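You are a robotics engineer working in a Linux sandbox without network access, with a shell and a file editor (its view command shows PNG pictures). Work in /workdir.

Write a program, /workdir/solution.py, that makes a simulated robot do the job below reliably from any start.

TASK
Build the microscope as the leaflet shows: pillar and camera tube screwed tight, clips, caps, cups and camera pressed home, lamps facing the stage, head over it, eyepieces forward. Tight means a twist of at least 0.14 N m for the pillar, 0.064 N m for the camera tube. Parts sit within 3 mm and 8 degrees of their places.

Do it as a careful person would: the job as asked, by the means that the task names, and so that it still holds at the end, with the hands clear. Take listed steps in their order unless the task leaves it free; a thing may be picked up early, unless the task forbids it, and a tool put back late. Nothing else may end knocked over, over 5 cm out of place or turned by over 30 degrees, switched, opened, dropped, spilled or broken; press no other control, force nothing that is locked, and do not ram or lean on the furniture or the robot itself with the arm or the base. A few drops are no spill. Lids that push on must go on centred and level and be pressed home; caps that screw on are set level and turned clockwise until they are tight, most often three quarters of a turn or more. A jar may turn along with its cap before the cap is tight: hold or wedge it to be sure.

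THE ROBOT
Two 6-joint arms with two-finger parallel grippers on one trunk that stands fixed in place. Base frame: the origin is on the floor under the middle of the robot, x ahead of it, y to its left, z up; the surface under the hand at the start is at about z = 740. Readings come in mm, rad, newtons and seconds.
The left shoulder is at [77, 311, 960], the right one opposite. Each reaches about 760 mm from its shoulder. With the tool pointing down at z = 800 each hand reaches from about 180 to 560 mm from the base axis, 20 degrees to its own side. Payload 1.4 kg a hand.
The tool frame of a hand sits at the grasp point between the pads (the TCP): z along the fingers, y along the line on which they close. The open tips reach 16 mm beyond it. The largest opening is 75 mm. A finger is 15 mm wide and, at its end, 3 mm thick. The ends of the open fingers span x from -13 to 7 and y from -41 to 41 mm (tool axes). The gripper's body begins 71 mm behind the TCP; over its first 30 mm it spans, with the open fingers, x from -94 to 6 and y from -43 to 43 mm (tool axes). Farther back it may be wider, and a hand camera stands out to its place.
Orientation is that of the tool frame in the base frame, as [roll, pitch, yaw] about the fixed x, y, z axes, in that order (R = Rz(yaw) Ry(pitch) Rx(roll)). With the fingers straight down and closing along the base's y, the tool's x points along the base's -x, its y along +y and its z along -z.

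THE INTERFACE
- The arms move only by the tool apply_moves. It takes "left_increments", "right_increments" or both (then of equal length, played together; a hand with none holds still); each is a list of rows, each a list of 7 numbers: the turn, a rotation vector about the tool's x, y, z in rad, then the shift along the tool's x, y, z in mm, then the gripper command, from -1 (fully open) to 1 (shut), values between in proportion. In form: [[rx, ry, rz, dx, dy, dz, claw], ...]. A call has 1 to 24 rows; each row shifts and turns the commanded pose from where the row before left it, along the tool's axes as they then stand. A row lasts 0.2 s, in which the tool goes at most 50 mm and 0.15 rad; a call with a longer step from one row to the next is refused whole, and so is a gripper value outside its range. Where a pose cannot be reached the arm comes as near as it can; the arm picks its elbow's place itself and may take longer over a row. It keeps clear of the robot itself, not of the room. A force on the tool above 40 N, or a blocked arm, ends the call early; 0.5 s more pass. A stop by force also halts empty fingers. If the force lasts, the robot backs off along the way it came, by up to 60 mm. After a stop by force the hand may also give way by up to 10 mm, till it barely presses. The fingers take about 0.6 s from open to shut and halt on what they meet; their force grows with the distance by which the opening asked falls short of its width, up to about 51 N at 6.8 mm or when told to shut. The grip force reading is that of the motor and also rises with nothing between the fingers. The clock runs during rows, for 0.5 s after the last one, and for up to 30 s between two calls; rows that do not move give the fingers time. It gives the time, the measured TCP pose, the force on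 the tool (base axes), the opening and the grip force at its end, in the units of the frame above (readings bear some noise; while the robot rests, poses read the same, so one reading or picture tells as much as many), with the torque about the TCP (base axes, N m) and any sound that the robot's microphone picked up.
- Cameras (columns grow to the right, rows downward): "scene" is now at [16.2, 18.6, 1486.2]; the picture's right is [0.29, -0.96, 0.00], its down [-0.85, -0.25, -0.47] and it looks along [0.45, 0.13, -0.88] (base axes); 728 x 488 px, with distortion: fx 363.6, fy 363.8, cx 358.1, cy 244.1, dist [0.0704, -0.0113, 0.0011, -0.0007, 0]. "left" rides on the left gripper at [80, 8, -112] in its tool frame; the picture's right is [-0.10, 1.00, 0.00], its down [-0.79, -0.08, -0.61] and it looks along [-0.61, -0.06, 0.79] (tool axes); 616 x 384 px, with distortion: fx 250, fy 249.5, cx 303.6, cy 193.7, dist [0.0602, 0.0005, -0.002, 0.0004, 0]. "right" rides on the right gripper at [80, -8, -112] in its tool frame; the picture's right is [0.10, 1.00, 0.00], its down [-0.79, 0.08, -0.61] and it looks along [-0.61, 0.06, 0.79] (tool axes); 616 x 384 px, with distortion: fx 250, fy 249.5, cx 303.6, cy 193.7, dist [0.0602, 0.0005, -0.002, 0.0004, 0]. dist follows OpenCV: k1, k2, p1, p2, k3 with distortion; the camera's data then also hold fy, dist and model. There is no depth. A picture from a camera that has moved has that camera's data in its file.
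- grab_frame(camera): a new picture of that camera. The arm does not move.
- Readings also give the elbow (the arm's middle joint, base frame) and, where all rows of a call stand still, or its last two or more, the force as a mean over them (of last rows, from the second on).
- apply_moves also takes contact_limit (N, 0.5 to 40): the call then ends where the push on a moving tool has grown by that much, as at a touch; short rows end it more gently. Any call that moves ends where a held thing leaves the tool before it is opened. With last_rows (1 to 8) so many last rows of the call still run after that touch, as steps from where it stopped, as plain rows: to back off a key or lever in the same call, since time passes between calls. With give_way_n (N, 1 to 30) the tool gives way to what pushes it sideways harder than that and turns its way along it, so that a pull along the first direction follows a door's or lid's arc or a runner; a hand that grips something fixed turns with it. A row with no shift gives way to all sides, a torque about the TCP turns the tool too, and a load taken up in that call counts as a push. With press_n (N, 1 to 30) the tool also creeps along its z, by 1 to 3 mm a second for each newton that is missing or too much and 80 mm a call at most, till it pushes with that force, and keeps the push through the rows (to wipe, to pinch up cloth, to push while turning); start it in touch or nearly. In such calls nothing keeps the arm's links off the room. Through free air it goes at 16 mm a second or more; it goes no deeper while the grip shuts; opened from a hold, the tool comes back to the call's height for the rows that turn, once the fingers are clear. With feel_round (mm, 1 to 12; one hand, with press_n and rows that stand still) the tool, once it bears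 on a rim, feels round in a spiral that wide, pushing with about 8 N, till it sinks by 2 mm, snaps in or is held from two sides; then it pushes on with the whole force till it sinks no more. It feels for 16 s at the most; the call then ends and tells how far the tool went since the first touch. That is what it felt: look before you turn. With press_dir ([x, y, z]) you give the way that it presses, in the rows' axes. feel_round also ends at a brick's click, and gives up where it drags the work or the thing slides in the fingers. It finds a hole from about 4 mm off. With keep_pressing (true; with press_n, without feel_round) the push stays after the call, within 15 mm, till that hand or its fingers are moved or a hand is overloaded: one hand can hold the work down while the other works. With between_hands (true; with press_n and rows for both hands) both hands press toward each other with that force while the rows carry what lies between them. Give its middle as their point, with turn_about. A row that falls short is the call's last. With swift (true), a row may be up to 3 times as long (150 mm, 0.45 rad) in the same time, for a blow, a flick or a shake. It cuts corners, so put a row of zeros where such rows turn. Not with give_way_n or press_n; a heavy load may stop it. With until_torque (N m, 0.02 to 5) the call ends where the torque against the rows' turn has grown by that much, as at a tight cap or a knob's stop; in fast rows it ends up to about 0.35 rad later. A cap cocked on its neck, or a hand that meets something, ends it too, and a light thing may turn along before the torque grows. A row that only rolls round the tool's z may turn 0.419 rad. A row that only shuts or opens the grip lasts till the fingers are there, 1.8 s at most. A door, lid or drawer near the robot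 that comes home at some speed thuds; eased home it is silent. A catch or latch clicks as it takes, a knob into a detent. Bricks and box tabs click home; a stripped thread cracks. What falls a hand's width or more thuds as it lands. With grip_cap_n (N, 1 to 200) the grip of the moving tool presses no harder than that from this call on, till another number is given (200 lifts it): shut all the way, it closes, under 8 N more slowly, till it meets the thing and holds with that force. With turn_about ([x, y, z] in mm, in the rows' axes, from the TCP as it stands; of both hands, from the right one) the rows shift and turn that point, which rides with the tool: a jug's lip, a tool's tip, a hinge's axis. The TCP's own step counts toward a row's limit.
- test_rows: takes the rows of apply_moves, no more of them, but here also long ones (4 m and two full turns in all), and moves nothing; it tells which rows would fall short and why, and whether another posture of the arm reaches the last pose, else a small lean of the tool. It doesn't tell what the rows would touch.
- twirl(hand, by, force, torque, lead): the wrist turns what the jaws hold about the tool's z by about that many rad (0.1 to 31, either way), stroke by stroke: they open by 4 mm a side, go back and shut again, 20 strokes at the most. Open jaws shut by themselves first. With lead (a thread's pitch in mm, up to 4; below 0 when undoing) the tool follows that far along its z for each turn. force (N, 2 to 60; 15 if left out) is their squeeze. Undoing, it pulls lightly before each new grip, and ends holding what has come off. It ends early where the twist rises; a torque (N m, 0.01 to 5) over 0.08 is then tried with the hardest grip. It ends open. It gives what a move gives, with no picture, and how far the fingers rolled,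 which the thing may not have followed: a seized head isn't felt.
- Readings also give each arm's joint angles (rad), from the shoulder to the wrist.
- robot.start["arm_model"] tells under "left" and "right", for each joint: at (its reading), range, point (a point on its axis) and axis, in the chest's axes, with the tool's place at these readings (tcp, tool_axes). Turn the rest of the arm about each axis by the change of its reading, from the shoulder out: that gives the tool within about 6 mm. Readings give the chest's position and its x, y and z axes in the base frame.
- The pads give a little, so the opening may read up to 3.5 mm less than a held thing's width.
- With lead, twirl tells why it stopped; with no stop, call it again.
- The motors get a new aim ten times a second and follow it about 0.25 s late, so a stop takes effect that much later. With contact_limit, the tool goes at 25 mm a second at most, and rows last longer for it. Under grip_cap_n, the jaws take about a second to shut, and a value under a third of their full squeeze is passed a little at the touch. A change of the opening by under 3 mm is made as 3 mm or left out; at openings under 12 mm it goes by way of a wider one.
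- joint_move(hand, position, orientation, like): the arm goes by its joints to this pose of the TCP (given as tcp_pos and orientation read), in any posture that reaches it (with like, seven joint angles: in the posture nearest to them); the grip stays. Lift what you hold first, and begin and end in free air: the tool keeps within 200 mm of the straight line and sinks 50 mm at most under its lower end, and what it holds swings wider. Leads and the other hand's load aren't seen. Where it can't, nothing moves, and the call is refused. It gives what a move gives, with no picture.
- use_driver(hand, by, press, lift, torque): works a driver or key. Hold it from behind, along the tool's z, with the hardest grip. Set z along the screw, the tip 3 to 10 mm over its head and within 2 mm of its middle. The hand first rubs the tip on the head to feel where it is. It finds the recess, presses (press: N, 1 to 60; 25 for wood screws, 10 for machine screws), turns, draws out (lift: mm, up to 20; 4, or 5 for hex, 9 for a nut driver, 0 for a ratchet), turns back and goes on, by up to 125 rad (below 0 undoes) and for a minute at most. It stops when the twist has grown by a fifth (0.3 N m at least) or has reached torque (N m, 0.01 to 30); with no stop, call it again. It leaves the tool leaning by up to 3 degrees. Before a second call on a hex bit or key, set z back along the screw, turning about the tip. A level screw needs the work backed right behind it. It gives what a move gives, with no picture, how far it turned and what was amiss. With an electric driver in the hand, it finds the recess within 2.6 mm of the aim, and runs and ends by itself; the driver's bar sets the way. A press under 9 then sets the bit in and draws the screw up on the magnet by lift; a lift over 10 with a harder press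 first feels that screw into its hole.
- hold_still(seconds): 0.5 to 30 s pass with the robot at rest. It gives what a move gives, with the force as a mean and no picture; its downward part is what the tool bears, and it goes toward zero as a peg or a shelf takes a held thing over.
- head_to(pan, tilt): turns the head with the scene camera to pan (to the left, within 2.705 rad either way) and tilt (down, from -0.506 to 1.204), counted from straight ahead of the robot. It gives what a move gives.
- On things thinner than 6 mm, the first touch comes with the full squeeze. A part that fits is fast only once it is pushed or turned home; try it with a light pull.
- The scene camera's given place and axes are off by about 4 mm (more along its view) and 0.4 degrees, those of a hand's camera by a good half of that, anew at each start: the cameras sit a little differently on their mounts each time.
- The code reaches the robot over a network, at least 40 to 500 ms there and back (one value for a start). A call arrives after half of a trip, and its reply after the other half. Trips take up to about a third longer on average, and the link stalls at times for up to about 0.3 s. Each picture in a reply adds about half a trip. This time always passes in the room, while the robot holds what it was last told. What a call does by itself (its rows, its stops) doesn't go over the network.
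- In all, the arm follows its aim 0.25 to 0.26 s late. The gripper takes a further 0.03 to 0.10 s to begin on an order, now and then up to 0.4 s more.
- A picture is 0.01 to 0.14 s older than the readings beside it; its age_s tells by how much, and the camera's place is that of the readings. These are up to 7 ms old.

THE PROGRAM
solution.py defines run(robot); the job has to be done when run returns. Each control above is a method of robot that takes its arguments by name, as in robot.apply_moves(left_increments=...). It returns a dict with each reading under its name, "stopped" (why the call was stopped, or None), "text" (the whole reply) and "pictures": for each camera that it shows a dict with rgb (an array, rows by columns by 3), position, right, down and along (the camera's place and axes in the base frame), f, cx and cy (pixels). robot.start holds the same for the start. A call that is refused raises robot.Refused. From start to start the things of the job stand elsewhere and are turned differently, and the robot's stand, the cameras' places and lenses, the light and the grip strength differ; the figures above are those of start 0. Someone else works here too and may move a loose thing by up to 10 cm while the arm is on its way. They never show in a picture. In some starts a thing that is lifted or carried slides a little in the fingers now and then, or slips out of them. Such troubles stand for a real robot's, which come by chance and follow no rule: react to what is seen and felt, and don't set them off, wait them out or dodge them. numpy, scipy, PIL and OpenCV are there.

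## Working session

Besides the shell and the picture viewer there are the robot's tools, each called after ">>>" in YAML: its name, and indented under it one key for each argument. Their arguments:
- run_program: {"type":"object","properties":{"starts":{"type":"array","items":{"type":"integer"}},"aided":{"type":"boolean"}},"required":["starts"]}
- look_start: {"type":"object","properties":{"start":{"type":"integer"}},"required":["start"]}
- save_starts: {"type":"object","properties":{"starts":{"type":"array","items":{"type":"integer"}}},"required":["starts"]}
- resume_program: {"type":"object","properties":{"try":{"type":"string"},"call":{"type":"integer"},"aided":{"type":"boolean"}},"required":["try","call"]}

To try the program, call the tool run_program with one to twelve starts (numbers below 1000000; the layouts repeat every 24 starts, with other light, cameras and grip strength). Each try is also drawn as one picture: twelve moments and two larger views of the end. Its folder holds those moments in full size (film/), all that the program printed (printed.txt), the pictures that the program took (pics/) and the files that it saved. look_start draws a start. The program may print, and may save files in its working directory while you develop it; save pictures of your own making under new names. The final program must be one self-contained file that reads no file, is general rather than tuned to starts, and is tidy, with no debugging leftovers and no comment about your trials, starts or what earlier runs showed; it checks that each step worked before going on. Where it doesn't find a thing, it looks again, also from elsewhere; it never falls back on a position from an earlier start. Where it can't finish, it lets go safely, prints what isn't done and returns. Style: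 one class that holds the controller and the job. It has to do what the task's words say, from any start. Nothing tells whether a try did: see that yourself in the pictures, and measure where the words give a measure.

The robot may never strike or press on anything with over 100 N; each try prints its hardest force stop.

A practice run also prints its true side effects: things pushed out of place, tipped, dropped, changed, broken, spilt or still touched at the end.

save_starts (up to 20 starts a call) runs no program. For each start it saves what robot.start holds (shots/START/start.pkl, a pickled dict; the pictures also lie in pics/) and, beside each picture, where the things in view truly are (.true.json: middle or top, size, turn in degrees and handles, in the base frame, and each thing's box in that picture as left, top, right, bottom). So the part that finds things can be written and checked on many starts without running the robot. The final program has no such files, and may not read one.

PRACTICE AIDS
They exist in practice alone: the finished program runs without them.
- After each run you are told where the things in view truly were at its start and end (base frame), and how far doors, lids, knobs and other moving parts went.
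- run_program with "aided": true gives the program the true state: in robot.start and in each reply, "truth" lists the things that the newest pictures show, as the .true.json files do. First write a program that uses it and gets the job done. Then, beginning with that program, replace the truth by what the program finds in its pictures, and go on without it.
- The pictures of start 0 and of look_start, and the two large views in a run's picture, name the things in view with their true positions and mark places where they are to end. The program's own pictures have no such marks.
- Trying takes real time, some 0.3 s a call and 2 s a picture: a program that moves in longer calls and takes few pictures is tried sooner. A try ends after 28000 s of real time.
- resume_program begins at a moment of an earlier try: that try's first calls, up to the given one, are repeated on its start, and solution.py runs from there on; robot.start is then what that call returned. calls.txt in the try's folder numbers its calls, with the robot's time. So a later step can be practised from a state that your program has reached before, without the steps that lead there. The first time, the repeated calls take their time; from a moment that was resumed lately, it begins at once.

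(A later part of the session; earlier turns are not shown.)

```bash
cd /workdir; cat src/m_job.py
```

```text
    # ------------------------------------------------------------ taking and leaving parts

    def grasp(self, part, leg, squeeze=None):
        """Takes a part with a leg's grip, after a close look at it and at what lies round it."""
        belief, hand, width = self.belief, leg.hand, min(leg.width + leg.start.spare, 75)
        self.park(OTHER[hand])
        self.claw[hand] = max(self.claw[hand], 1 - 2 * width / 75)
        self.tried = belief.pose(part) @ leg.take
        self.go(hand, belief.pose(part) @ leg.take @ frame(-35 * Z))
        self.open(hand, width)
        self.review(hand, part)
        self.slide(hand, belief.pose(part) @ leg.take @ frame(-14 * Z))
        self.review(hand, part, wide=False)
        tool = belief.pose(part) @ leg.take
        self.settle(hand, tool @ frame(-5 * Z), tolerance=2.5)
        miss = self.settle(hand, tool, tolerance=1.0 if part.shape.radius < 32 or part.kind in ("plate", "lamp") else 2.0)
        if np.linalg.norm(miss[:3]) > 5:
            raise Trouble(f"something is in the way at the {part.kind}")
        width = self.shut(hand, squeeze or SQUEEZE.get(part.kind, 50))
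        self.note("grasp", part.kind, miss, width, leg.width)
        if not -4.5 - 10 * (part.kind == "cup") < width - leg.width < 3:
            self.let_go(hand, leg.width + leg.start.spare - width)
            if part.seat is None:
                self.lose(part)
            raise Trouble(f"the {part.kind} is not in the grip")

    def hold(self, part, leg):
        """From now on a part rides with the hand whose fingers have shut on it and lined it up."""
        belief, hand = self.belief, leg.hand
        belief.hand_over(part, hand)
        part.pose = turned(part.pose, swing(part.pose[:3, :3] @ leg.grip[:3, 1], Y), apply(part.pose, leg.point))
        part.pose = shifted(part.pose, -apply(part.pose, leg.point)[1] * Y)
        part.pinched, self.gripped = leg.point, belief.width[hand]
        belief.loosen(part, belief.in_grip(part, (0.6, 20, 0.6), (20, 2, 20)))
        slopes = both(belief.pose(hand)).T @ belief.between(part, hand, apply(belief.pose(part), leg.point))
        belief.constrain(slopes[[1, 3, 5]], np.zeros(3), np.array([0.3, 0.012, 0.012]))
        if part.kind in ("clip", "lamp"):
            roll = lever(belief.pose(part)[:3, :3] @ (part.shape.middle - leg.point))[:, 3:] @ belief.pose(part)[:3, 2]
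            belief.loosen(part, np.outer(roll, roll) * (2 * DEG) ** 2)

    def pick_up(self, part, leg):
        self.grasp(part, leg)
        self.hold(part, leg)
        self.slide(leg.hand, shifted(self.belief.pose(leg.hand), leg.start.out))
        self.check_hold(part)

    def check_hold(self, part, *others, wide=False):
        """Sees that a part is still in the hand and how it sits there, and that these other things have not moved."""
        hand = part.holder
        share = self.review(hand, part, *others, wide=wide)
        self.note("held", share, self.belief.width[hand])
        if self.belief.width[hand] < 0.5 * self.gripped:
            raise Trouble(f"the {part.kind} has slipped out")

    def let_go(self, hand, spare):
        """Opens the fingers and draws them back."""
        tool = self.belief.pose(hand)
        self.open(hand, self.belief.width[hand] + spare + 1)
        self.withdraw(hand, -35 * tool[:3, 2], 35 * unit(Z - tool[:3, 2]), 35 * Z)

    def set_down(self, part, stop, goal):
        belief, hand = self.belief, part.holder
        self.go(hand, shifted(goal, 22 * Z) @ inverse(part.pose))
        self.check_hold(part, wide=True)
        self.slide(hand, shifted(goal, 5 * Z) @ inverse(part.pose))
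        self.settle(hand, shifted(goal, 3 * Z) @ inverse(part.pose), tolerance=2)
        low = apply(belief.pose(part), part.shape.cloud)
        low = low[low[:, 2].argmin()]
        self.dip(hand, low, Z, low[2] - TABLE + 0.5)
        pose = belief.pose(part)
        self.note("down", difference(pose, goal))
        belief.hand_over(part, None)
        belief.pin(part, frame([*pose[:2, 3], goal[2, 3]], goal[:3, :3]), np.zeros((6, 6)))
        belief.loosen(part, doubt((2.5, 2.5, 0.4), (1.5, 1.5, 5)))
        self.let_go(hand, stop.spare + 11 * (part.kind == "cup"))
        self.review(hand, part, wide=False)

    def put_aside(self, part, *clear):
        """Lays a held part on a free place of the mat, well away from the points to keep clear."""
        belief = self.belief
        _, stop, goal = best_goal(belief, part, table_stops(belief, part, clear))
        if stop is None:
            raise Trouble(f"there is no place to lay the {part.kind} down")
        self.set_down(part, stop, goal)

    def make_room(self, part, things):
        """Moves the first of these things that a hand can take away from a part. Tells whether there was one."""
        spot = apply(self.belief.pose(part), part.shape.middle)
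        for thing in things:
            _, legs = plan(self.belief, thing, table_stops(self.belief, thing, [spot]))
            self.note("room", thing.kind, len(legs))
            if legs:
                self.pick_up(thing, legs[0])
                self.put_aside(thing, spot)
                return True
        return False

    # ------------------------------------------------------------ putting parts in

    def home(self, seat):
        return self.belief.pose(seat.parent) @ seat.pose

    def tip(self, part):
        return apply(self.belief.pose(part), part.shape.low[2] * Z)

    def offset(self, part, seat):
        """Where a part's lower end is against where it is when home, in the seat's axes."""
        return apply(inverse(self.home(seat)), self.tip(part)) - part.shape.low[2] * Z

    def yaw(self, part, seat, folds=None):
        """By how much a part is turned from the way it has to face in its seat."""
        axes, folds = (inverse(self.home(seat)) @ self.belief.pose(part))[:3, :3], folds or (4 if part.kind == "camera" else 1)
        return wrap(folds * math.atan2(axes[1, 0] - axes[0, 1], axes[0, 0] + axes[1, 1])) / folds

    def tool_for(self, part, seat, offset, yaw=None):
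        """The tool's pose that puts a held part square to its seat, by this offset in the seat's axes from home."""
        yaw = self.yaw(part, seat, 1) if yaw is None else yaw
        return self.home(seat) @ frame(offset, spin(2, yaw)) @ inverse(part.pose)

    def watch(self, part, seat, eyes, slides=True):
        """Sees with these cameras how a held part stands to its seat."""
        shares = [self.look(eye, seat.parent, part, slides=slides) for eye in eyes]
        self.note("watch", [(s[part], s[seat.parent]) for s in shares], self.offset(part, seat))
        seen = [share[seat.parent] for share in shares if share[seat.parent] is not None]
        if seen and max(seen) < 0.3:
            raise Trouble(f"the {seat.parent.kind} is not seen where it was")

    def witness(self, hand, seat):
        """Brings the other hand's camera to see a seat's mouth from the side. Gives the cameras that see it."""
        home = self.home(seat)
        mouth, axis = apply(home, (SHAPES[seat.kind].low[2] + seat.entry) * Z), home[:3, 2]
        sight = unit(mouth - apply(self.belief.pose(hand), [80, 0, -112]))
        targets = [mouth + up * axis + 6 * side for up in (1, 8, 16) for side in (X, Y, -X, -Y)]
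        return [hand] if self.vantage(OTHER[hand], targets, 170, (15, 50), [sight, axis]) is None else [OTHER[hand], hand]

    def poise(self, part, seat, spot, yaw):
        """Holds a part where a dip of the shoulder takes it to this spot at its seat's mouth."""
        hand, home = part.holder, self.home(seat)
        fall = self.fall(hand, self.tip(part))
        offset = np.append(spot, seat.entry) + 3.2 * (fall @ home[:3, :3]) / (fall @ home[:3, 2])
        miss = self.settle(hand, self.tool_for(part, seat, offset, yaw), apply(home, offset + part.shape.low[2] * Z),
                           unit(fall), 0.55 * seat.catch)
        self.note("poised", spot, miss)

    def push(self, part, seat, forces):
        """Pushes a held part toward its seat with one force after another. Gives how far it still is from home."""
        tool = self.tool_for(part, seat, self.offset(part, seat) * Z)
        self.bear(part.holder, [tool] * len(forces), self.tip(part), -np.outer(forces, self.home(seat)[:3, 2]))
        self.note("push", forces[-1], self.offset(part, seat), np.array(self.reply[part.holder + "_wrist_force"]))
        return self.offset(part, seat)[2]

    def enter(self, part, seat, yaw):
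        """Brings a held part into the mouth of its seat, trying spot after spot round where it is seen."""
        hand, axis = part.holder, self.home(seat)[:3, 2]
        self.tried = self.tool_for(part, seat, 0 * Z, yaw)
        self.go(hand, self.tool_for(part, seat, (seat.entry + 14) * Z, yaw))
        self.check_hold(part, seat.parent)
        eyes = self.witness(hand, seat)
        self.slide(hand, self.tool_for(part, seat, (seat.entry + 7) * Z, yaw), 4)
        self.heard.clear()
        for count, spot in enumerate(PECKS):
            if count % 3 == 0:
                self.watch(part, seat, eyes)
            self.poise(part, seat, spot * seat.catch, yaw)
            self.dip(hand, self.tip(part), axis, self.offset(part, seat)[2] - seat.entry + min(seat.free, 2.8))
            self.note("dipped", seat.entry, self.offset(part, seat))
            if seat.drop or self.push(part, seat, [1, 2, 3, 3]) < seat.entry - 0.55 * seat.free:
                self.watch(part, seat, eyes, slides=not seat.drop)
                *aside, height = self.offset(part, seat)
                if seat.drop or self.snapped() or (-3 < height < seat.entry - 0.4 * seat.free and math.hypot(*aside) < 1.6 + seat.catch / 2):
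                    return
            self.push(part, seat, [1, 0])
            self.dip(hand, self.tip(part), axis, self.offset(part, seat)[2] - seat.entry - 3)
        raise Trouble(f"the {part.kind} does not go in")

    def lower(self, part, seat, yaw):
        """Slides a held part down to its seat, pushing harder while it sticks. Gives how far it still is from home."""
        height, force = self.offset(part, seat)[2], 2.0
        while height > (1.2 if force < 6 else 2.5) and force < 15:
            heights = np.linspace(height, max(height - 30, -0.5), 3 + int(min(height, 30) / 5))
            path = [self.tool_for(part, seat, h * Z, yaw) for h in heights]
            self.bear(part.holder, path, self.tip(part), -force * self.home(seat)[:3, 2])
            height, before = self.offset(part, seat)[2], height
            force += 3 if height > (before + heights[-1]) / 2 else 0
            self.note("lowered", force, self.offset(part, seat), np.array(self.reply[part.holder + "_wrist_force"]))
        self.push(part, seat, [force, force + 1, force + 1])
        return self.push(part, seat, [force / 2, 0])

    def snapped(self):
        return any("snap" in sound or "click" in sound for sound in self.heard)

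    def press(self, seat, push):
        """Has a hand push harder and harder till a part is heard to snap into its seat; push takes a list of forces,
        and gives how far from home the part then seems to be."""
        force = 3
        with contextlib.suppress(Trouble):
            while force < 24 and not self.snapped() and push(force + np.array([1, 2, 3])) > -4:
                force += 3
            push(np.linspace(force, 0, 5)[1:])
        seat.fast = self.snapped()

    def stamp(self, part, seat):
        """Presses a part that sits loosely on its seat home with the fingertips."""
        belief, found = self.belief, best_stamp(self.belief, part)
        if found is None:
            raise Trouble(f"no hand can press the {part.kind} home")
        (hand, touch), (height, width), axis = found, TOPS[part.kind], self.home(seat)[:3, 2]
        self.note("stamp", hand, angle(touch[:3, 2], -Z) / DEG)
        self.park(OTHER[hand])
        self.claw[hand], self.tried = 1 - 2 * width / 75, belief.pose(part) @ touch
        self.go(hand, belief.pose(part) @ frame(12 * Z) @ touch)
        self.review(hand, part, wide=False)
        top, tool = apply(belief.pose(part), height * Z), belief.pose(part) @ touch
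        self.settle(hand, shifted(tool, 2.5 * axis), top + 2.5 * axis, axis, 0.9)

        def push(forces):
            self.bear(hand, [tool] * len(forces), top, -np.outer(forces, axis))
            self.note("stamped", forces[-1], difference(belief.pose(hand), tool), np.array(self.reply[hand + "_wrist_force"]))
            return difference(belief.pose(hand), tool)[:3] @ axis + 3

        self.heard.clear()
        push([1, 2, 3])
        self.press(seat, push)
        self.withdraw(hand, 30 * axis, 30 * unit(axis - belief.pose(hand)[:3, 2]))
        self.seat_down(part, seat, 0 if seat.fast else self.offset(part, seat)[2])
        self.confirm(part, seat, hand)
        if not seat.fast:
            raise Trouble(f"the {part.kind} has not snapped in")

    def seat_down(self, part, seat, height):
        """From now on a part rides with its seat's bearer, this far from home; all that bears it may have swivelled."""
        pose = seat.pose @ frame(height * Z, spin(2, self.yaw(part, seat, 1) * (part.kind in SWIVELS)))
        part.holder, part.seat, seat.part = seat.parent, seat, part
        rise = 0.4 if seat.fast else 0.7 if height == 0 else 1.5
        self.belief.pin(part, pose, doubt((0.4, 0.4, rise), (seat.lean, seat.lean, 3 * (part.kind in SWIVELS))))
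        self.unsettle(seat.parent, 1.5)

    def unsettle(self, part, degrees, yaw=0.0):
        """Allows that a seated part has turned about its axis by about this angle, and those that bear it a little."""
        if part.kind in SWIVELS:
            part.pose, span = about_z(part.pose, yaw), self.belief.span(part)
            self.belief.covariance[span, span] += doubt(0.15, (0.3 * part.seat.lean, 0.3 * part.seat.lean, degrees))
        if part.seat:
            self.unsettle(part.seat.parent, min(degrees, 2))

    def confirm(self, part, seat, hand):
        """Sees how a part sits in its seat. If it has slid off or fallen, it counts as loose again."""
        belief, sights = self.belief, []
        perched = seat.entry < 12 and not seat.fast
        guesses = [(doubt((1, 1, 4), (3, 3, 10)), 0.12)] + [(doubt((5, 5, 8), 15), 0.2)] * perched
        while True:
            share = self.look(hand, seat.parent, part)[part]
            if share is not None and share < 0.55 and self.refit(part, guesses, 0.55):
                share = belief.observe(hand, self.view.picture, part)
            *aside, height = self.offset(part, seat)
            tilt = angle(part.pose[:3, 2], seat.pose[:3, 2])
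            self.note("confirm", part.kind, share, self.offset(part, seat), "tilt", tilt / DEG, "yaw", self.yaw(part, seat) / DEG)
            gone = (share or 0) < 0.4 and perched and lacks(belief, hand, self.view.picture, part)
            if gone or (perched and (math.hypot(*aside) > 3.5 or tilt > 10 * DEG)):
                belief.hand_over(part, None)
                seat.part, part.seat, part.turns = None, None, 0.0
                if gone:
                    self.lose(part)
                raise Trouble(f"the {part.kind} does not sit in its place")
            if (share or 0) > 0.4 or len(sights) == 2:
                return
            sights.append(self.vantage(hand, apply(belief.pose(part), part.shape.middle), 160, (25, 70), sights))
            if sights[-1] is None:
                return

    def bring(self, part, seat):
        """Takes a loose part to its seat, by way of the table where the grip has to change, and puts it in."""
        belief = self.belief
        for _ in range(7):
            cost, legs = plan(belief, part, seat_stops(belief, part, seat))
            self.note("plan", part.kind, cost, [(leg.hand, np.degrees(angle((leg.goal @ leg.grip)[:3, 2], -Z))) for leg in legs])
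            near, upon = neighbours(belief, part)
            if self.make_room(part, upon) or self.present(part, seat, min(cost - 3, 12)) or (not legs and self.make_room(part, near)):
                continue
            if not legs:
                raise Trouble(f"no hand reaches the {part.kind} and its seat")
            leg = legs[0]
            self.pick_up(part, leg)
            _, stop, goal = best_goal(belief, part, seat_stops(belief, part, seat) if leg.end.seated else [leg.end])
            if stop is None:
                self.put_aside(part)
            elif stop.seated:
                break
            else:
                self.set_down(part, stop, goal)
        else:
            raise Trouble(f"the {part.kind} cannot be taken the right way")
        yaw = rotvec(inverse(self.home(seat)) @ goal)[2]
        self.enter(part, seat, yaw)
        self.finish(part, seat, yaw)

    def finish(self, part, seat, yaw):
        """Takes a held part that has entered its seat as far in as it goes, and leaves it there."""
        hand, height = part.holder, 1.5 * (seat.fit == "press")
        with contextlib.suppress(Trouble):
            self.park(OTHER[hand])
            if seat.fit == "press":
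                self.press(seat, lambda forces: self.push(part, seat, forces))
            elif seat.fit == "screw":
                height = SCREWS[part.kind].turns * SCREWS[part.kind].lead
                self.push(part, seat, [4, 4, 2, 0])
            elif not seat.drop:
                height = self.lower(part, seat, yaw)
        self.seat_down(part, seat, 0 if seat.fast or (seat.fit is None and height < 2.5) else height)
        self.let_go(hand, 7)
        self.confirm(part, seat, hand)

    # ------------------------------------------------------------ turning parts in their seats

    def take_to_turn(self, part, yaw, squeeze=None):
        """Grips a seated part for turning it. Gives the leg, the part's axis as a pose at the pads, and the tool's arc."""
        found = best_stroke(self.belief, part, yaw)
        if found is None:
            raise Trouble(f"no hand can turn the {part.kind}")
        leg, stroke = found
        self.note("stroke", part.kind, leg.hand, yaw / DEG, stroke / DEG, angle((self.belief.pose(part) @ leg.take)[:3, 2], -Z) / DEG, leg.point)
        self.grasp(part, leg, squeeze)
        return leg, self.belief.pose(part) @ frame(leg.point[2] * Z), stroke

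    @staticmethod
    def arc(tool, pivot, yaw):
        shares = np.linspace(0, 1, math.ceil(abs(yaw) / 0.125) + 2)
        return [turned(tool, share * yaw * pivot[:3, 2], pivot[:3, 3]) for share in shares]

    def dragged(self, hand, bearer, stroke):
        """Sees by how much a part that swivels has turned along with a stroke."""
        belief, pose, shares = self.belief, bearer.pose, []
        self.unsettle(bearer, 3)
        picture = Picture(self.robot.grab_frame(camera=hand)["pictures"][hand])
        yaws = np.linspace(0, stroke, int(abs(stroke) / (10 * DEG)) + 2)
        for yaw in yaws:
            bearer.pose = about_z(pose, yaw)
            shares.append((belief.observe(hand, picture, bearer, extra=doubt(1.5, (0.3, 0.3, 4))) or (0,))[0])
            if shares[0] > 0.65:
                break
        bearer.pose = about_z(pose, yaws[np.argmax(shares)])
        self.unsettle(bearer, 5 * bool(np.argmax(shares)))
        self.look(hand, bearer)
        self.note("dragged", shares, rotvec(inverse(pose) @ bearer.pose)[2] / DEG)
        return abs(rotvec(inverse(pose) @ bearer.pose)[2])

    def screw(self, part, seat):
        """Turns a part clockwise, stroke by stroke, till the pads slip on it or its bearer turns along with it,
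        at a twist well above the one asked for."""
        belief, thread, firm = self.belief, SCREWS[part.kind], 0
        leg, pivot, most = self.take_to_turn(part, -200 * DEG, thread.squeeze)
        hand, start = leg.hand, belief.pose(part) @ leg.take
        centre = pivot[:3, 3]
        while True:
            stroke = -min(-most, max((thread.turns - 0.1 - part.turns) * 2 * math.pi, thread.last))
            arc, twists = self.arc(belief.pose(hand), pivot, stroke), []
            for half in (arc[:len(arc) // 2], arc[len(arc) // 2:]):
                self.bear(hand, [belief.pose(hand), *half, half[-1], half[-1]], pivot[:3, 3], -thread.press * pivot[:3, 2])
                twists.append(-self.twist(hand, pivot))
            self.bear(hand, [belief.pose(hand)] * 2, pivot[:3, 3], np.zeros(3))
            self.open(hand, leg.width + 12)
            part.turns -= stroke / (2 * math.pi)
            part.pose = seat.pose @ frame(max(thread.turns - part.turns, 0) * thread.lead * Z)
            dragged = self.dragged(hand, seat.parent, stroke) if seat.parent.kind in SWIVELS else 0
            firm = firm + 1 if np.mean(twists) > thread.twist else 0
            self.note("twist", twists, part.turns, self.spy(hand))
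            seat.fast = (dragged > 15 * DEG or firm >= thread.strokes) and part.turns > 0.7 * thread.turns
            if seat.fast or dragged > 15 * DEG or part.turns > thread.turns + 2.5:
                break
            pivot = belief.pose(part) @ frame(leg.point[2] * Z)
            tool = shifted(start, pivot[:3, 3] - centre)
            self.follow(hand, [self.reading(hand, pose) for pose in self.arc(tool, pivot, stroke)[::3][::-1]], 45)
            self.settle(hand, tool, tolerance=2)
            self.shut(hand, thread.squeeze)
        self.seat_down(part, seat, 0 if seat.fast else 2)
        self.let_go(hand, 0)
        self.confirm(part, seat, hand)
        if not seat.fast:
            raise Trouble(f"the {part.kind} does not get tight")

    def swivel(self, part, seat, goal=0.0):
        """Turns a seated part till it has the goal's yaw; the camera only the way that keeps its tube tight."""
        belief = self.belief

        def wanted():
            yaw = goal - self.yaw(part, seat)
            return yaw - math.pi / 2 if part.kind == "camera" and yaw > 0 else yaw

        for count in range(6):
            if abs(goal - self.yaw(part, seat)) < ASKEW[part.kind] * (1 + 0.25 * max(count - 1, 0)) + 0.15 * abs(goal):
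                return
            leg, pivot, stroke = self.take_to_turn(part, wanted())
            hand, tool = leg.hand, belief.pose(leg.hand)
            stroke = min(stroke, wanted(), key=abs) if abs(stroke) > 20 * DEG else wanted()
            done = aim = 0.0
            for _ in range(4):
                arc = self.arc(turned(tool, done * pivot[:3, 2], pivot[:3, 3]), pivot, aim + stroke - 2 * done)
                aim += stroke - done
                self.bear(hand, arc + arc[-1:], pivot[:3, 3], -0.5 * pivot[:3, 2])
                done = rotvec(belief.pose(hand) @ inverse(tool)) @ pivot[:3, 2]
                self.note("swivel", stroke / DEG, done / DEG, self.twist(hand, pivot))
                if abs(stroke - done) < 0.4 * ASKEW[part.kind]:
                    break
            self.bear(hand, [belief.pose(hand)] * 2, pivot[:3, 3], np.zeros(3))
            self.unsettle(part, 2 + abs(done) / DEG / 15, done)
            self.let_go(hand, 9)
            self.confirm(part, seat, hand)
        raise Trouble(f"the {part.kind} does not face the right way")

    def present(self, part, seat, most):
        """Turns the head for the time being, if that brings the cost of filling a seat on it under the most allowed."""
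        belief, head = self.belief, self.belief.of("head")[0]
        pose = head.pose
        for yaw in np.array([30, -30, 60, -60]) * DEG if most > 4 and seat.on in ("head", "eyepiece") else ():
            head.pose = about_z(head.seat.pose, yaw)
            cost = plan(belief, part, seat_stops(belief, part, seat))[0]
            head.pose = pose
            if cost < most:
                self.swivel(head, head.seat, yaw)
                return True
        return False

    # ------------------------------------------------------------ the job

    def recover(self):
        """Frees both hands after a step that has not worked."""
        belief = self.belief
        for hand in sorted(SIDE, key=lambda hand: belief.held(hand) is not None):
            part = belief.held(hand)
            if part and belief.width[hand] < 0.5 * self.gripped:
                self.lose(part)
            elif part:
                self.withdraw(hand, 25 * Z, 45 * Z)
                self.find_all()
                self.put_aside(part)
            if min(Space(belief, hand).clearance(belief.posture(hand), belief.width[hand])) < 10:
                self.let_go(hand, 8 * (self.claw[hand] == 1))
            self.park(hand)

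    def find_all(self):
        """Looks for lost things that have not been searched for since they went missing."""
        for everywhere in (False, True, True):
            if any(thing.lost and thing not in self.missing and (everywhere or thing.clues) for thing in self.belief.things):
                self.search(everywhere)
        self.missing = [thing for thing in self.belief.things if thing.lost]

    def fill(self, seat):
        """Gets one seat's part in, fast and facing the right way."""
        belief = self.belief
        self.find_all()
        if seat.part is None:
            if seat.parent.lost or all(part.lost or part.seat for part in belief.of(seat.kind)):
                self.search(True)
            parts = [part for part in belief.of(seat.kind) if not part.lost and part.seat is None]
            if seat.parent.lost or not parts:
                raise Trouble(f"the {seat.on if parts else seat.kind} is not found")
            self.bring(min(parts, key=lambda part: len(parts) > 1 and plan(belief, part, seat_stops(belief, part, seat))[0]), seat)
        if seat.fit is None and not seat.drop and self.offset(seat.part, seat)[2] > 2.5:
            self.hold(seat.part, self.take_to_turn(seat.part, STEP)[0])
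            self.finish(seat.part, seat, None)
            raise Trouble(f"the {seat.kind} sticks on its way in")
        if seat.fit == "press" and not seat.fast:
            self.stamp(seat.part, seat)
        if seat.fit == "screw" and not seat.fast:
            self.screw(seat.part, seat)
        if seat.kind in SWIVELS:
            self.swivel(seat.part, seat)

    def achieve(self, seat):
        """Tries to fill a seat, each time in another way. Gives what stood against it last, or None."""
        self.belief.failed.clear()
        for _ in range(6):
            self.tried = None
            try:
                return self.fill(seat)
            except self.setbacks as setback:
                self.note("TROUBLE", setback)
                reason = str(setback)
                self.belief.failed += [] if self.tried is None else [self.tried]
            for _ in range(4):
                try:
                    self.recover()
                    break
                except self.setbacks as setback:
                    self.note("TROUBLE in recovery", setback)
        return reason

    def inspect(self):
        """Sees from both sides how the parts that swivel have come to stand."""
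        belief = self.belief
        for part in belief.of(*SWIVELS):
            self.unsettle(part, 2)
        for hand in SIDE:
            self.park(OTHER[hand])
            for kind, rises in (("head", (40, 80)), ("lamp", (25, 50))):
                part = max(belief.of(kind), key=lambda part: SIDE[hand] * belief.pose(part)[1, 3])
                if self.vantage(hand, apply(belief.pose(part), part.shape.middle), 220, rises) is not None:
                    self.look(hand)
        self.note("inspected", [(part.kind, self.yaw(part, part.seat) / DEG) for part in belief.of(*SWIVELS)])

    def build(self):
        """Does the leaflet's steps in their order, and squares up what they have turned."""
        belief, seats = self.belief, [seat for step in self.steps for seat in step]
        self.survey()
        for step in self.steps:
            for i, seat in enumerate(step):
                bearers = [thing for thing in belief.of(seat.on) if thing.seat or seat.on == "base"]
                seat.parent = bearers[i % len(bearers)]
                reason = self.achieve(seat)
                if reason:
                    return print(f"Not done: the {seat.kind} and the steps after it, since {reason}.")
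            if step[0].kind == "cup":
                with contextlib.suppress(*self.setbacks):
                    self.inspect()
            for seat in reversed(seats) if step[0].kind in ("tube", "cup") else ():
                if seat.part and seat.kind in SWIVELS and self.achieve(seat):
                    print(f"Not done: the {seat.kind} does not face quite the right way.")
        with contextlib.suppress(*self.setbacks):
            self.recover()

    def note(self, *words):
        pass


def run(robot):
    Builder(robot).build()
```

```bash
cd /workdir; cat src/k_control.py src/l_seeing.py
```

```text
# ---------------------------------------------------------------- the controller and the job

STIFFNESS = np.array([80, 78, 80, 20, 10, 10.0])
FRICTION = np.array([4.3, 4.3, 4.3, 5.5, 6, 6.5]) * 1e-3
PECKS = [np.zeros(2)] + [r * np.array([math.cos(a), math.sin(a)]) for r, count in ((1.4, 6), (2.7, 11))
                         for a in np.arange(count) * 2 * math.pi / count * (1 + 4 * (count == 11))]
SQUEEZE = {"filter": 12, "plate": 15, "cap": 35, "cup": 28, "eyepiece": 30, "sleeve": 25, "tube": 30}
SCREWS = {"pillar": SimpleNamespace(squeeze=35, press=2, twist=0.21, strokes=1, turns=4, lead=1.5, last=200 * DEG),
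          "tube": SimpleNamespace(squeeze=16, press=6, twist=0.15, strokes=2, turns=3, lead=1.0, last=50 * DEG)}
ASKEW = {"clip": 4 * DEG, "lamp": 4 * DEG, "arm": 0.9 * DEG, "head": 2 * DEG, "camera": 5.5 * DEG}


class Trouble(Exception):
    """A step has not worked."""


class Builder:
    """Builds the microscope."""

    def __init__(self, robot):
        self.robot, self.belief = robot, Belief()
        self.aim = {hand: tool_pose(robot.start, hand) for hand in SIDE}
        self.claw = {hand: -1.0 for hand in SIDE}
        self.drift = {hand: 20 for hand in SIDE}
        self.steps, self.heard, self.missing = leaflet_steps(), [], []
        self.random, self.setbacks = np.random.default_rng(0), (Trouble, robot.Refused, np.linalg.LinAlgError)
        self.take(robot.start)

    # ------------------------------------------------------------ moving the arms

    def take(self, reply):
        self.reply = reply
        self.heard += [line for line in reply["text"].splitlines() if line.startswith("heard")]
        for hand in SIDE:
            self.belief.take_reading(hand, joint_angles(reply, hand), reply[hand + "_width"])

    def play(self, hand, aims, **options):
        """Commands one posture after another, counted as the joints read."""
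        rows, last = [], self.aim[hand]
        for aim in forward(hand, aims):
            step = difference(aim, last)
            count = int(max(np.linalg.norm(step[:3]) / 48, np.linalg.norm(step[3:]) / 0.14)) + 1
            rows += [nudged(last, step * (i + 1) / count) for i in range(count)]
            last = aim
        for first in range(0, len(rows), 24):
            poses = [self.aim[hand]] + rows[first:first + 24]
            steps = [inverse(a) @ b for a, b in zip(poses, poses[1:])]
            increments = [[*rotvec(step).tolist(), *step[:3, 3].tolist(), self.claw[hand]] for step in steps]
            self.take(self.robot.apply_moves(**{hand + "_increments": increments}, **options))
            self.aim[hand], self.drift[hand] = poses[-1], self.drift[hand] + 1
            if self.reply["stopped"] or "commanded pose" in self.reply["text"]:
                self.aim[hand], self.belief.push[hand] = tool_pose(self.reply, hand), np.zeros(6)
                self.drift[hand] += 20
                if "left the tool" in self.reply["text"]:
                    self.gripped = np.inf
                raise Trouble(f"the {hand} arm stopped: {self.reply['stopped'] or 'out of reach'}")

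    def lead(self, hand, read):
        """By how much the command has to lead an arm's joints for its load."""
        return (burden(hand, read) - burden(hand, read, self.belief.load(hand))) / STIFFNESS

    def friction(self, hand, read):
        """By how much friction holds an arm's joints back from their command."""
        return FRICTION + 0.08 * np.abs(self.belief.torques(hand, read)) / STIFFNESS

    def follow(self, hand, path, speed=36):
        """Eases the joints through these readings, with the command ahead by what friction will hold back."""
        start, friction = self.belief.read[hand], self.friction(hand, path[-1])
        path = np.vstack([start, path])
        path = np.vstack([start] + [np.linspace(a, b, 2 + int(np.abs(b - a).max() / 0.1))[1:] for a, b in zip(path, path[1:])])
        tools = forward(hand, path)
        steps = np.array([difference(b, a) for a, b in zip(tools, tools[1:])])
        far = np.maximum(np.linalg.norm(steps[:, :3], axis=1), 330 * np.linalg.norm(steps[:, 3:], axis=1)) + 1e-6
        rows = far.sum() / speed
        count = math.ceil(min(rows + 5, 4 + 6 * rows))
        tick = np.arange(count) + 1.0
        pace = np.minimum(1, np.minimum(tick / 3, ((count + 1 - tick) / 5) ** 1.6))
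        marks, along = np.cumsum(pace) / pace.sum() * far.sum(), np.append(0, np.cumsum(far))
        wanted = np.column_stack([np.interp(marks, along, joint) for joint in path.T])
        lead, end_lead = self.lead(hand, start), self.lead(hand, path[-1])
        lag = backward(hand, self.aim[hand]) - start - lead - self.belief.push[hand] / STIFFNESS
        way, aims = np.clip(lag / friction, -1, 1), []
        for i, (before, row) in enumerate(zip(np.vstack([start, wanted]), wanted)):
            coming = wanted[min(i + 2, count - 1)] - before
            way = np.where(np.abs(coming) > 0.0015, np.clip(way + np.sign(coming), -1, 1), way)
            aims.append(row + lead + (end_lead - lead) * marks[i] / marks[-1] + friction * way)
        self.belief.push[hand] = np.zeros(6)
        self.play(hand, np.array(aims))

    def reading(self, hand, tool):
        """What an arm's joints read when its tool truly has this pose."""
        joints = backward(hand, inverse(self.belief.foot(hand)) @ tool)
        return joints - self.belief.bend(hand, joints - self.belief.bend(hand, joints))

    def load(self, hand):
        part = self.belief.held(hand)
        return part and (part.shape, part.pose)

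    def anchor(self, hand):
        """Commands the present pose outright now and then, since a long chain of increments drifts."""
        belief, aim = self.belief, self.aim[hand]
        if self.drift[hand] > 12 and min(Space(belief, hand).clearance(belief.posture(hand), belief.width[hand], self.load(hand))) > 8:
            with contextlib.suppress(self.robot.Refused):
                self.take(self.robot.joint_move(hand=hand, position=aim[:3, 3].tolist(), like=list(self.reply[hand + "_joint angles"]),
                                                orientation=Rotation.from_matrix(aim[:3, :3]).as_euler("xyz").tolist()))
                self.drift[hand] = 0

    def travel(self, hand, posture):
        """Goes to a posture by a way that is free."""
        belief = self.belief
        route = Space(belief, hand).route(belief.posture(hand), posture, belief.width[hand], self.load(hand))
        if route is None:
            raise Trouble(f"the {hand} arm finds no free way")
        self.anchor(hand)
        self.follow(hand, [joints - belief.bend(hand, joints) for joints in route], 36 if belief.held(hand) is None else 28)
        self.anchor(hand)

    def go(self, hand, tool):
        self.travel(hand, Space(self.belief, hand).postures(tool))

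    def slide(self, hand, tool, speed=8):
        """Takes the tool to a pose along a straight line."""
        start = self.belief.pose(hand)
        step = difference(tool, start)
        shares = np.linspace(0, 1, 2 + int(np.linalg.norm(step[:3]) / 15))[1:]
        path = np.array([self.reading(hand, nudged(start, share * step)) for share in shares])
        if slack(path).min() < -0.02:
            raise Trouble(f"the {hand} arm cannot reach")
        self.follow(hand, path, speed)

    def withdraw(self, hand, *steps):
        """Shifts the tool by the first of these steps, or of their halves, that the arm reaches and that leaves most room."""
        belief, space = self.belief, Space(self.belief, hand)
        tools = np.array([[shifted(belief.pose(hand), share * scale * step) for share in (0.25, 0.5, 1)]
                          for scale in (1, 0.5) for step in steps])
        postures = space.postures(tools)
        room = np.minimum(*space.clearance(postures, belief.width[hand], self.load(hand)))
        merit = np.minimum(room.min(1), 0) + 0.05 * np.minimum(room[:, -1], 10) - 0.4 * np.arange(len(tools))
        self.slide(hand, tools[(merit - 100 * (space.slack(postures).min(1) < 0)).argmax(), -1], 12)

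    def settle(self, hand, tool, point=None, loose=None, tolerance=0.8):
        """Brings a point that rides with the tool to where it is at this pose, less exactly along the loose direction.

        The last millimetres are left to the wrist, and to the joints that friction lets go on the way they went."""
        point = tool[:3, 3] if point is None else point
        weigh, strain = np.eye(6) * [1, 1, 1, 55, 55, 55], 0
        if loose is not None:
            weigh[:3, :3] -= 0.8 * np.outer(loose, loose)
        for _ in range(9 if loose is None else 14):
            read, friction = self.belief.read[hand], self.friction(hand, self.belief.read[hand])
            moves = weigh @ both(self.belief.foot(hand)) @ lever(point - tool[:3, 3]) @ jacobian(hand, self.belief.posture(hand))
            miss = weigh @ lever(point - tool[:3, 3]) @ difference(tool, self.belief.pose(hand))
            if np.linalg.norm(miss[:3]) < tolerance and np.linalg.norm(miss[3:]) < 1.1 * tolerance:
                break
            aim = backward(hand, self.aim[hand])
            strain = strain + miss[:3]
            if np.linalg.norm(strain) > 24:
                break
            way = np.clip((aim - read - self.lead(hand, read)) / friction, -1, 1)
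            jump = np.linalg.norm(moves, axis=0) * friction * 0.2
            choices = []
            for free in (np.array([*arm, 1, 1, 1], bool) for arm in np.ndindex(2, 2, 2)):
                turn = np.zeros(6)
                turn[free] = np.linalg.lstsq(moves[:, free], miss, rcond=None)[0]
                risk = (jump * free * np.where(turn * way > 0, 0.7, 1.5))
                choices.append((np.sum((moves @ turn - miss) ** 2) + risk @ risk, turn))
            turn = min(choices, key=lambda choice: choice[0])[1]
            turn *= np.abs(turn) * np.linalg.norm(moves, axis=0) > 0.25
            back = friction * (np.sign(turn) * np.maximum(0.6 - way * np.sign(turn), 0) - 0.8 * way * (turn == 0))
            self.play(hand, aim + np.outer([0.6, 1, 1, 1], back) + np.outer([0.1, 0.45, 0.75, 0.9], turn))
        return (lever(point - tool[:3, 3]) @ difference(tool, self.belief.pose(hand)))

    def fall(self, hand, point):
        """The step of a point that rides with the tool when the shoulder alone lowers it by a radian."""
        return self.belief.foot(hand)[:3, :3] @ jacobian(hand, self.belief.posture(hand), apply(inverse(self.belief.foot(hand)), point))[:3, 1]

    def dip(self, hand, point, axis, depth):
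        """Moves a point that rides with the tool against an axis by the shoulder alone, which makes for a sure path.

        Friction holds the other joints. If the point meets something, it bears on it with a few newtons."""
        read, aim = self.belief.read[hand], backward(hand, self.aim[hand])
        inside, rest, way = apply(inverse(self.belief.pose(hand)), point), read + self.lead(hand, read), np.sign(depth)
        end = rest[1] + way * self.friction(hand, read)[1] - depth / (self.fall(hand, point) @ axis)
        aims = np.tile((aim + rest) / 2, (4, 1))
        for extra in (0, 0.005, 0.010, 0.016):
            aims[:, 1] = np.linspace(backward(hand, self.aim[hand])[1], end + way * extra, 5)[1:]
            self.play(hand, aims)
            if way * ((point - apply(self.belief.pose(hand), inside)) @ axis - depth) > -0.6:
                break

    def bear(self, hand, path, point, forces, **options):
        """Runs through tool poses while a point that rides with the tool pushes with these forces, one for each."""
        belief = self.belief
        inside, aims, last, way = apply(inverse(belief.pose(hand)), point), [], belief.read[hand], np.zeros(6)
        belief.push[hand] = np.zeros(6)
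        for tool, force in zip(path, np.broadcast_to(forces, (len(path), 3))):
            read = self.reading(hand, tool)
            push = jacobian(hand, read, apply(forward(hand, read), inside))[:3].T @ force * 1e-3
            way = np.where(np.abs(read - last) > 0.002, np.sign(read - last), way) * bool(aims)
            way[1] = way[1] or 0.8 * np.clip(push[1] / 0.5, -1, 1)
            give = 1 / STIFFNESS + belief.errors[belief.span(hand, FLEX)]
            aims.append(read + self.lead(hand, read) + push * give + way * self.friction(hand, read))
            last = read
        belief.push[hand] = push
        self.play(hand, np.array(aims), **options)

    def twist(self, hand, pose):
        """The torque in N m that a tool gives about the z axis of a pose."""
        arm = (self.belief.pose(hand)[:3, 3] - pose[:3, 3]) * 1e-3
        return -(self.reply[hand + "_wrist_torque"] + cross(arm, self.reply[hand + "_wrist_force"])) @ pose[:3, 2]

    def open(self, hand, width):
        self.claw[hand] = 1 - 2 * min(width, 75) / 75
        if abs(self.belief.width[hand] - min(width, 75)) > 1.5:
            self.play(hand, np.tile(backward(hand, self.aim[hand]), (3, 1)))

    def shut(self, hand, force):
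        self.claw[hand] = 1.0
        self.play(hand, np.tile(backward(hand, self.aim[hand]), (3, 1)), grip_cap_n=force)
        return self.belief.width[hand]

    def park(self, hand):
        if np.abs(self.belief.read[hand] - PARK).max() > 0.2:
            self.travel(hand, PARK)

    # ------------------------------------------------------------ looking

    def look(self, name, *first, slides=True):
        """Takes a picture and fits all that it shows, these things first. Gives each thing's share of found edges."""
        belief = self.belief
        picture = Picture(self.robot.grab_frame(camera=name)["pictures"][name])
        self.view = View(belief, name, picture)
        for finger in (0, 1) if name in SIDE and not belief.held(name) else ():
            belief.observe(name, picture, finger)
        order = sorted(belief.things, key=lambda thing: (thing.kind != "base", "tray" in thing.kind, -thing.shape.radius))
        order = [*first, *(thing for thing in order if thing.kind != "leaflet" and thing not in first)]
        squashed = [part for part in belief.of("cup") if part.holder in SIDE and belief.width[part.holder] < 30]
        for part in first:
            if part.holder in SIDE and slides and part not in squashed:
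                self.check_grip(part)
        return {thing: None if thing.lost or thing in squashed else belief.observe(name, picture, thing) for thing in order}

    def refit(self, thing, guesses, least):
        """Moves a thing to where the last picture shows it, if one of these guesses at how far it may have moved
        (a covariance, and by how much more of its edges have to be found) leads to a better fit."""
        belief, view = self.belief, self.view
        still = belief.observe(view.name, view.picture, thing, extra=np.zeros((6, 6)))
        for wide, gain in guesses if still else ():
            share, step = belief.observe(view.name, view.picture, thing, extra=wide) or (0, None)
            if share > max(still[0] + gain, least):
                self.note("MOVED", thing.kind, still[0], share, step)
                belief.loosen(thing, wide / 2, step)
                return True
        return False

    def check_grip(self, part):
        """Follows a held part if the last picture shows that it has slid or turned between the pads."""
        belief, small = self.belief, part.shape.radius < 45
        belief.loosen(part, belief.in_grip(part, (0.2, 0.05, 0.2), 0.25))
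        self.refit(part, [(belief.in_grip(part, (2 * n, 0.2, 2 * n), (0.5, 4 * n + 4 * small, 0.5)), 0.05 + 0.025 * n)
                          for n in (1, 3)], 0.45)

    def review(self, hand, *targets, wide=True):
        """Checks before a close move that the loose things still lie where they lay."""
        belief = self.belief
        for name in ("scene", hand) if wide else (hand,):
            shares = self.look(name, *targets * (name == hand))
            self.note("review", name, [shares[thing] for thing in targets])
            for thing, share in shares.items():
                close = name == hand and thing in targets
                if thing.holder is not None or share is None or share > (0.5 if close else 0.35):
                    continue
                guesses = [(doubt((6, 6, 0.5), (2, 2, 12)), 0.2), (doubt(6, 12), 0.25)]
                if close and self.refit(thing, guesses, 0.55):
                    belief.observe(name, self.view.picture, thing)
                elif lacks(belief, name, self.view.picture, thing):
                    self.lose(thing)
                    raise Trouble(f"the {thing.kind} has been moved")
        return shares[targets[0]]

    def lose(self, thing):
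        """From now on a thing has to be looked for, first where it was last."""
        thing.clues = [apply(self.belief.pose(thing), thing.shape.middle) * [1, 1, 0] + TABLE * Z]
        self.belief.place(thing, NOWHERE)

    def vantage(self, hand, targets, distance, rises=(35, 90), avoid=()):
        """Brings a hand's camera to where it sees some points from about this far, across the lines of sight to avoid.

        Gives its line of sight, or None if there is no such place."""
        belief, count, targets = self.belief, 6000, np.reshape(targets, (-1, 3))
        space, random = Space(belief, hand), self.random
        far, rise = distance * random.uniform(0.8, 1.9, count), random.uniform(*rises, count) * DEG
        sight = spin(2, random.uniform(-math.pi, math.pi, count)) @ spin(1, math.pi / 2 + rise)
        axes = sight @ spin(2, random.uniform(-math.pi, math.pi, count)) @ spin(1, random.uniform(5, 25, count) * DEG)
        eyes = targets.mean(0) - far[:, None] * sight[..., 2]
        postures = space.postures(frames(eyes - axes @ [80, 0, -112], axes))
        merit = -np.abs(np.log(far / distance)) * 3 - 0.15 * np.linalg.norm(postures - belief.posture(hand), axis=1)
        if len(avoid):
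            merit -= 2.5 * ((sight[..., 2] @ np.transpose(avoid)) ** 2).max(1)
        order = np.argsort(-merit)
        order = order[space.slack(postures[order]) > 0.12]
        if len(order):
            order = order[np.minimum(*space.clearance(postures[order], belief.width[hand], self.load(hand))) > 22]
        scene = [solid for solid in belief.scene(OTHER[hand]) if solid[0].distance(apply(inverse(solid[1]), targets)).min() > 3]
        for i in order[:60]:
            blocked = cast(scene, frame(eyes[i]), unit(targets - eyes[i]))[0] < np.linalg.norm(targets - eyes[i], axis=1) - 8
            merit[i] -= 4 * np.mean(blocked)
        for i in sorted(order[:60], key=lambda i: -merit[i])[:5]:
            if space.route(belief.posture(hand), postures[i], belief.width[hand], self.load(hand)):
                self.travel(hand, postures[i])
                return sight[i, :, 2]
        return None

    def tour(self, views, spots, distance):
        """Adds a view of each hand's spots to the views, from a side that they do not yet show it from."""
        belief = self.belief
        belief.floor = TABLE + max([0] + [thing.shape.high[2] - thing.shape.low[2] + 10 for thing in belief.things if thing.lost])
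        try:
            for hand in SIDE:
                for spot in spots[hand]:
                    sights = [spot - view.picture.read[:3, 3] for view in views]
                    known = [unit(sight) for sight in sights if np.linalg.norm(sight) < 1.5 * distance]
                    if self.vantage(hand, spot, distance, (45, 90), known) is not None:
                        self.look(hand)
                        views.append(self.view)
                self.park(hand)
        finally:
            belief.floor = TABLE

    def sweep(self, views, things, *merits):
        """Places those of these things that are lost, the plainest first."""
        belief, arms = self.belief, self.belief.arms()
        for least in merits:
            lost = [thing for thing in things if thing.lost]
            for view in views if lost else ():
                view.prepare(belief)
            belief.recall(arms)
            for thing in lost:
                merit = find(belief, views, thing, least)
                self.note("find", thing.kind, least, merit, not thing.lost, thing.sure)

    def search(self, everywhere):
        """Looks for the lost things, from afar near their last places or everywhere, then closely where it is in doubt."""
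        belief, lost = self.belief, [thing for thing in self.belief.things if thing.lost]
        for hand in SIDE:
            self.park(hand)
        self.look("scene")
        views, scene, base = [self.view], self.view.picture, belief.of("base")[0]
        self.sweep(views, belief.of("base", "wide tray", "small tray"), 0.6)
        spots = self.shared([clue for thing in lost for clue in thing.clues[:1] * 3])
        (near, right), (_, left) = belief.mat
        for hand, edge in (("left", left - 150), ("right", right + 150)) if everywhere else ():
            middle = np.append(belief.mat.mean(0), TABLE) if base.lost else base.pose[:3, 3]
            inner = (edge + middle[1]) / 2 + 45 * SIDE[hand]
            grid = [(near + 370, inner), (near + 370, edge), (near + 110, edge), (near + 110, inner)]
            spots[hand] = [middle, middle + 30 * unit([-2, SIDE[hand], 0]), *(np.append(spot, TABLE) for spot in grid),
                           middle - 150 * X, middle]
        self.tour(views, spots, 280)
        if everywhere:
            belief.mat = find_mat(scene, belief.camera("scene", scene)[0])[0]
        self.sweep(views, lost, 1.15, 0.95, 0.75)
        doubtful = [thing for thing in lost if thing.kind in HANDLES and (thing.lost or not thing.sure or thing.kind in ("clip", "lamp"))]
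        self.tour(views, self.shared([clue for thing in doubtful for clue in thing.clues[:1 + thing.lost] * 2]), 150)
        for thing in doubtful:
            belief.place(thing, NOWHERE)
        self.sweep(views, lost, 1.15, 0.95, 0.75)

    @staticmethod
    def shared(spots):
        """Shares spots out to the hands on whose side they lie."""
        return {hand: [spot for spot in spots if SIDE[hand] * spot[1] >= 0] for hand in SIDE}

    def survey(self):
        """Parks the arms and finds the mat and the leaflet."""
        belief = self.belief
        for hand in SIDE:
            self.follow(hand, [PARK])
        for _ in range(3):
            self.look("scene")
            picture = self.view.picture
            belief.mat, whole = find_mat(picture, picture.read)
            if whole:
                break
            sight = np.append(belief.mat.mean(0), TABLE) - picture.read[:3, 3]
            self.take(self.robot.head_to(pan=math.atan2(sight[1], sight[0]), tilt=min(angle(sight, Z) - math.pi / 2, 1.2)))
        belief.place(belief.of("leaflet")[0], find_leaflet(picture, picture.read, belief.mat))
```

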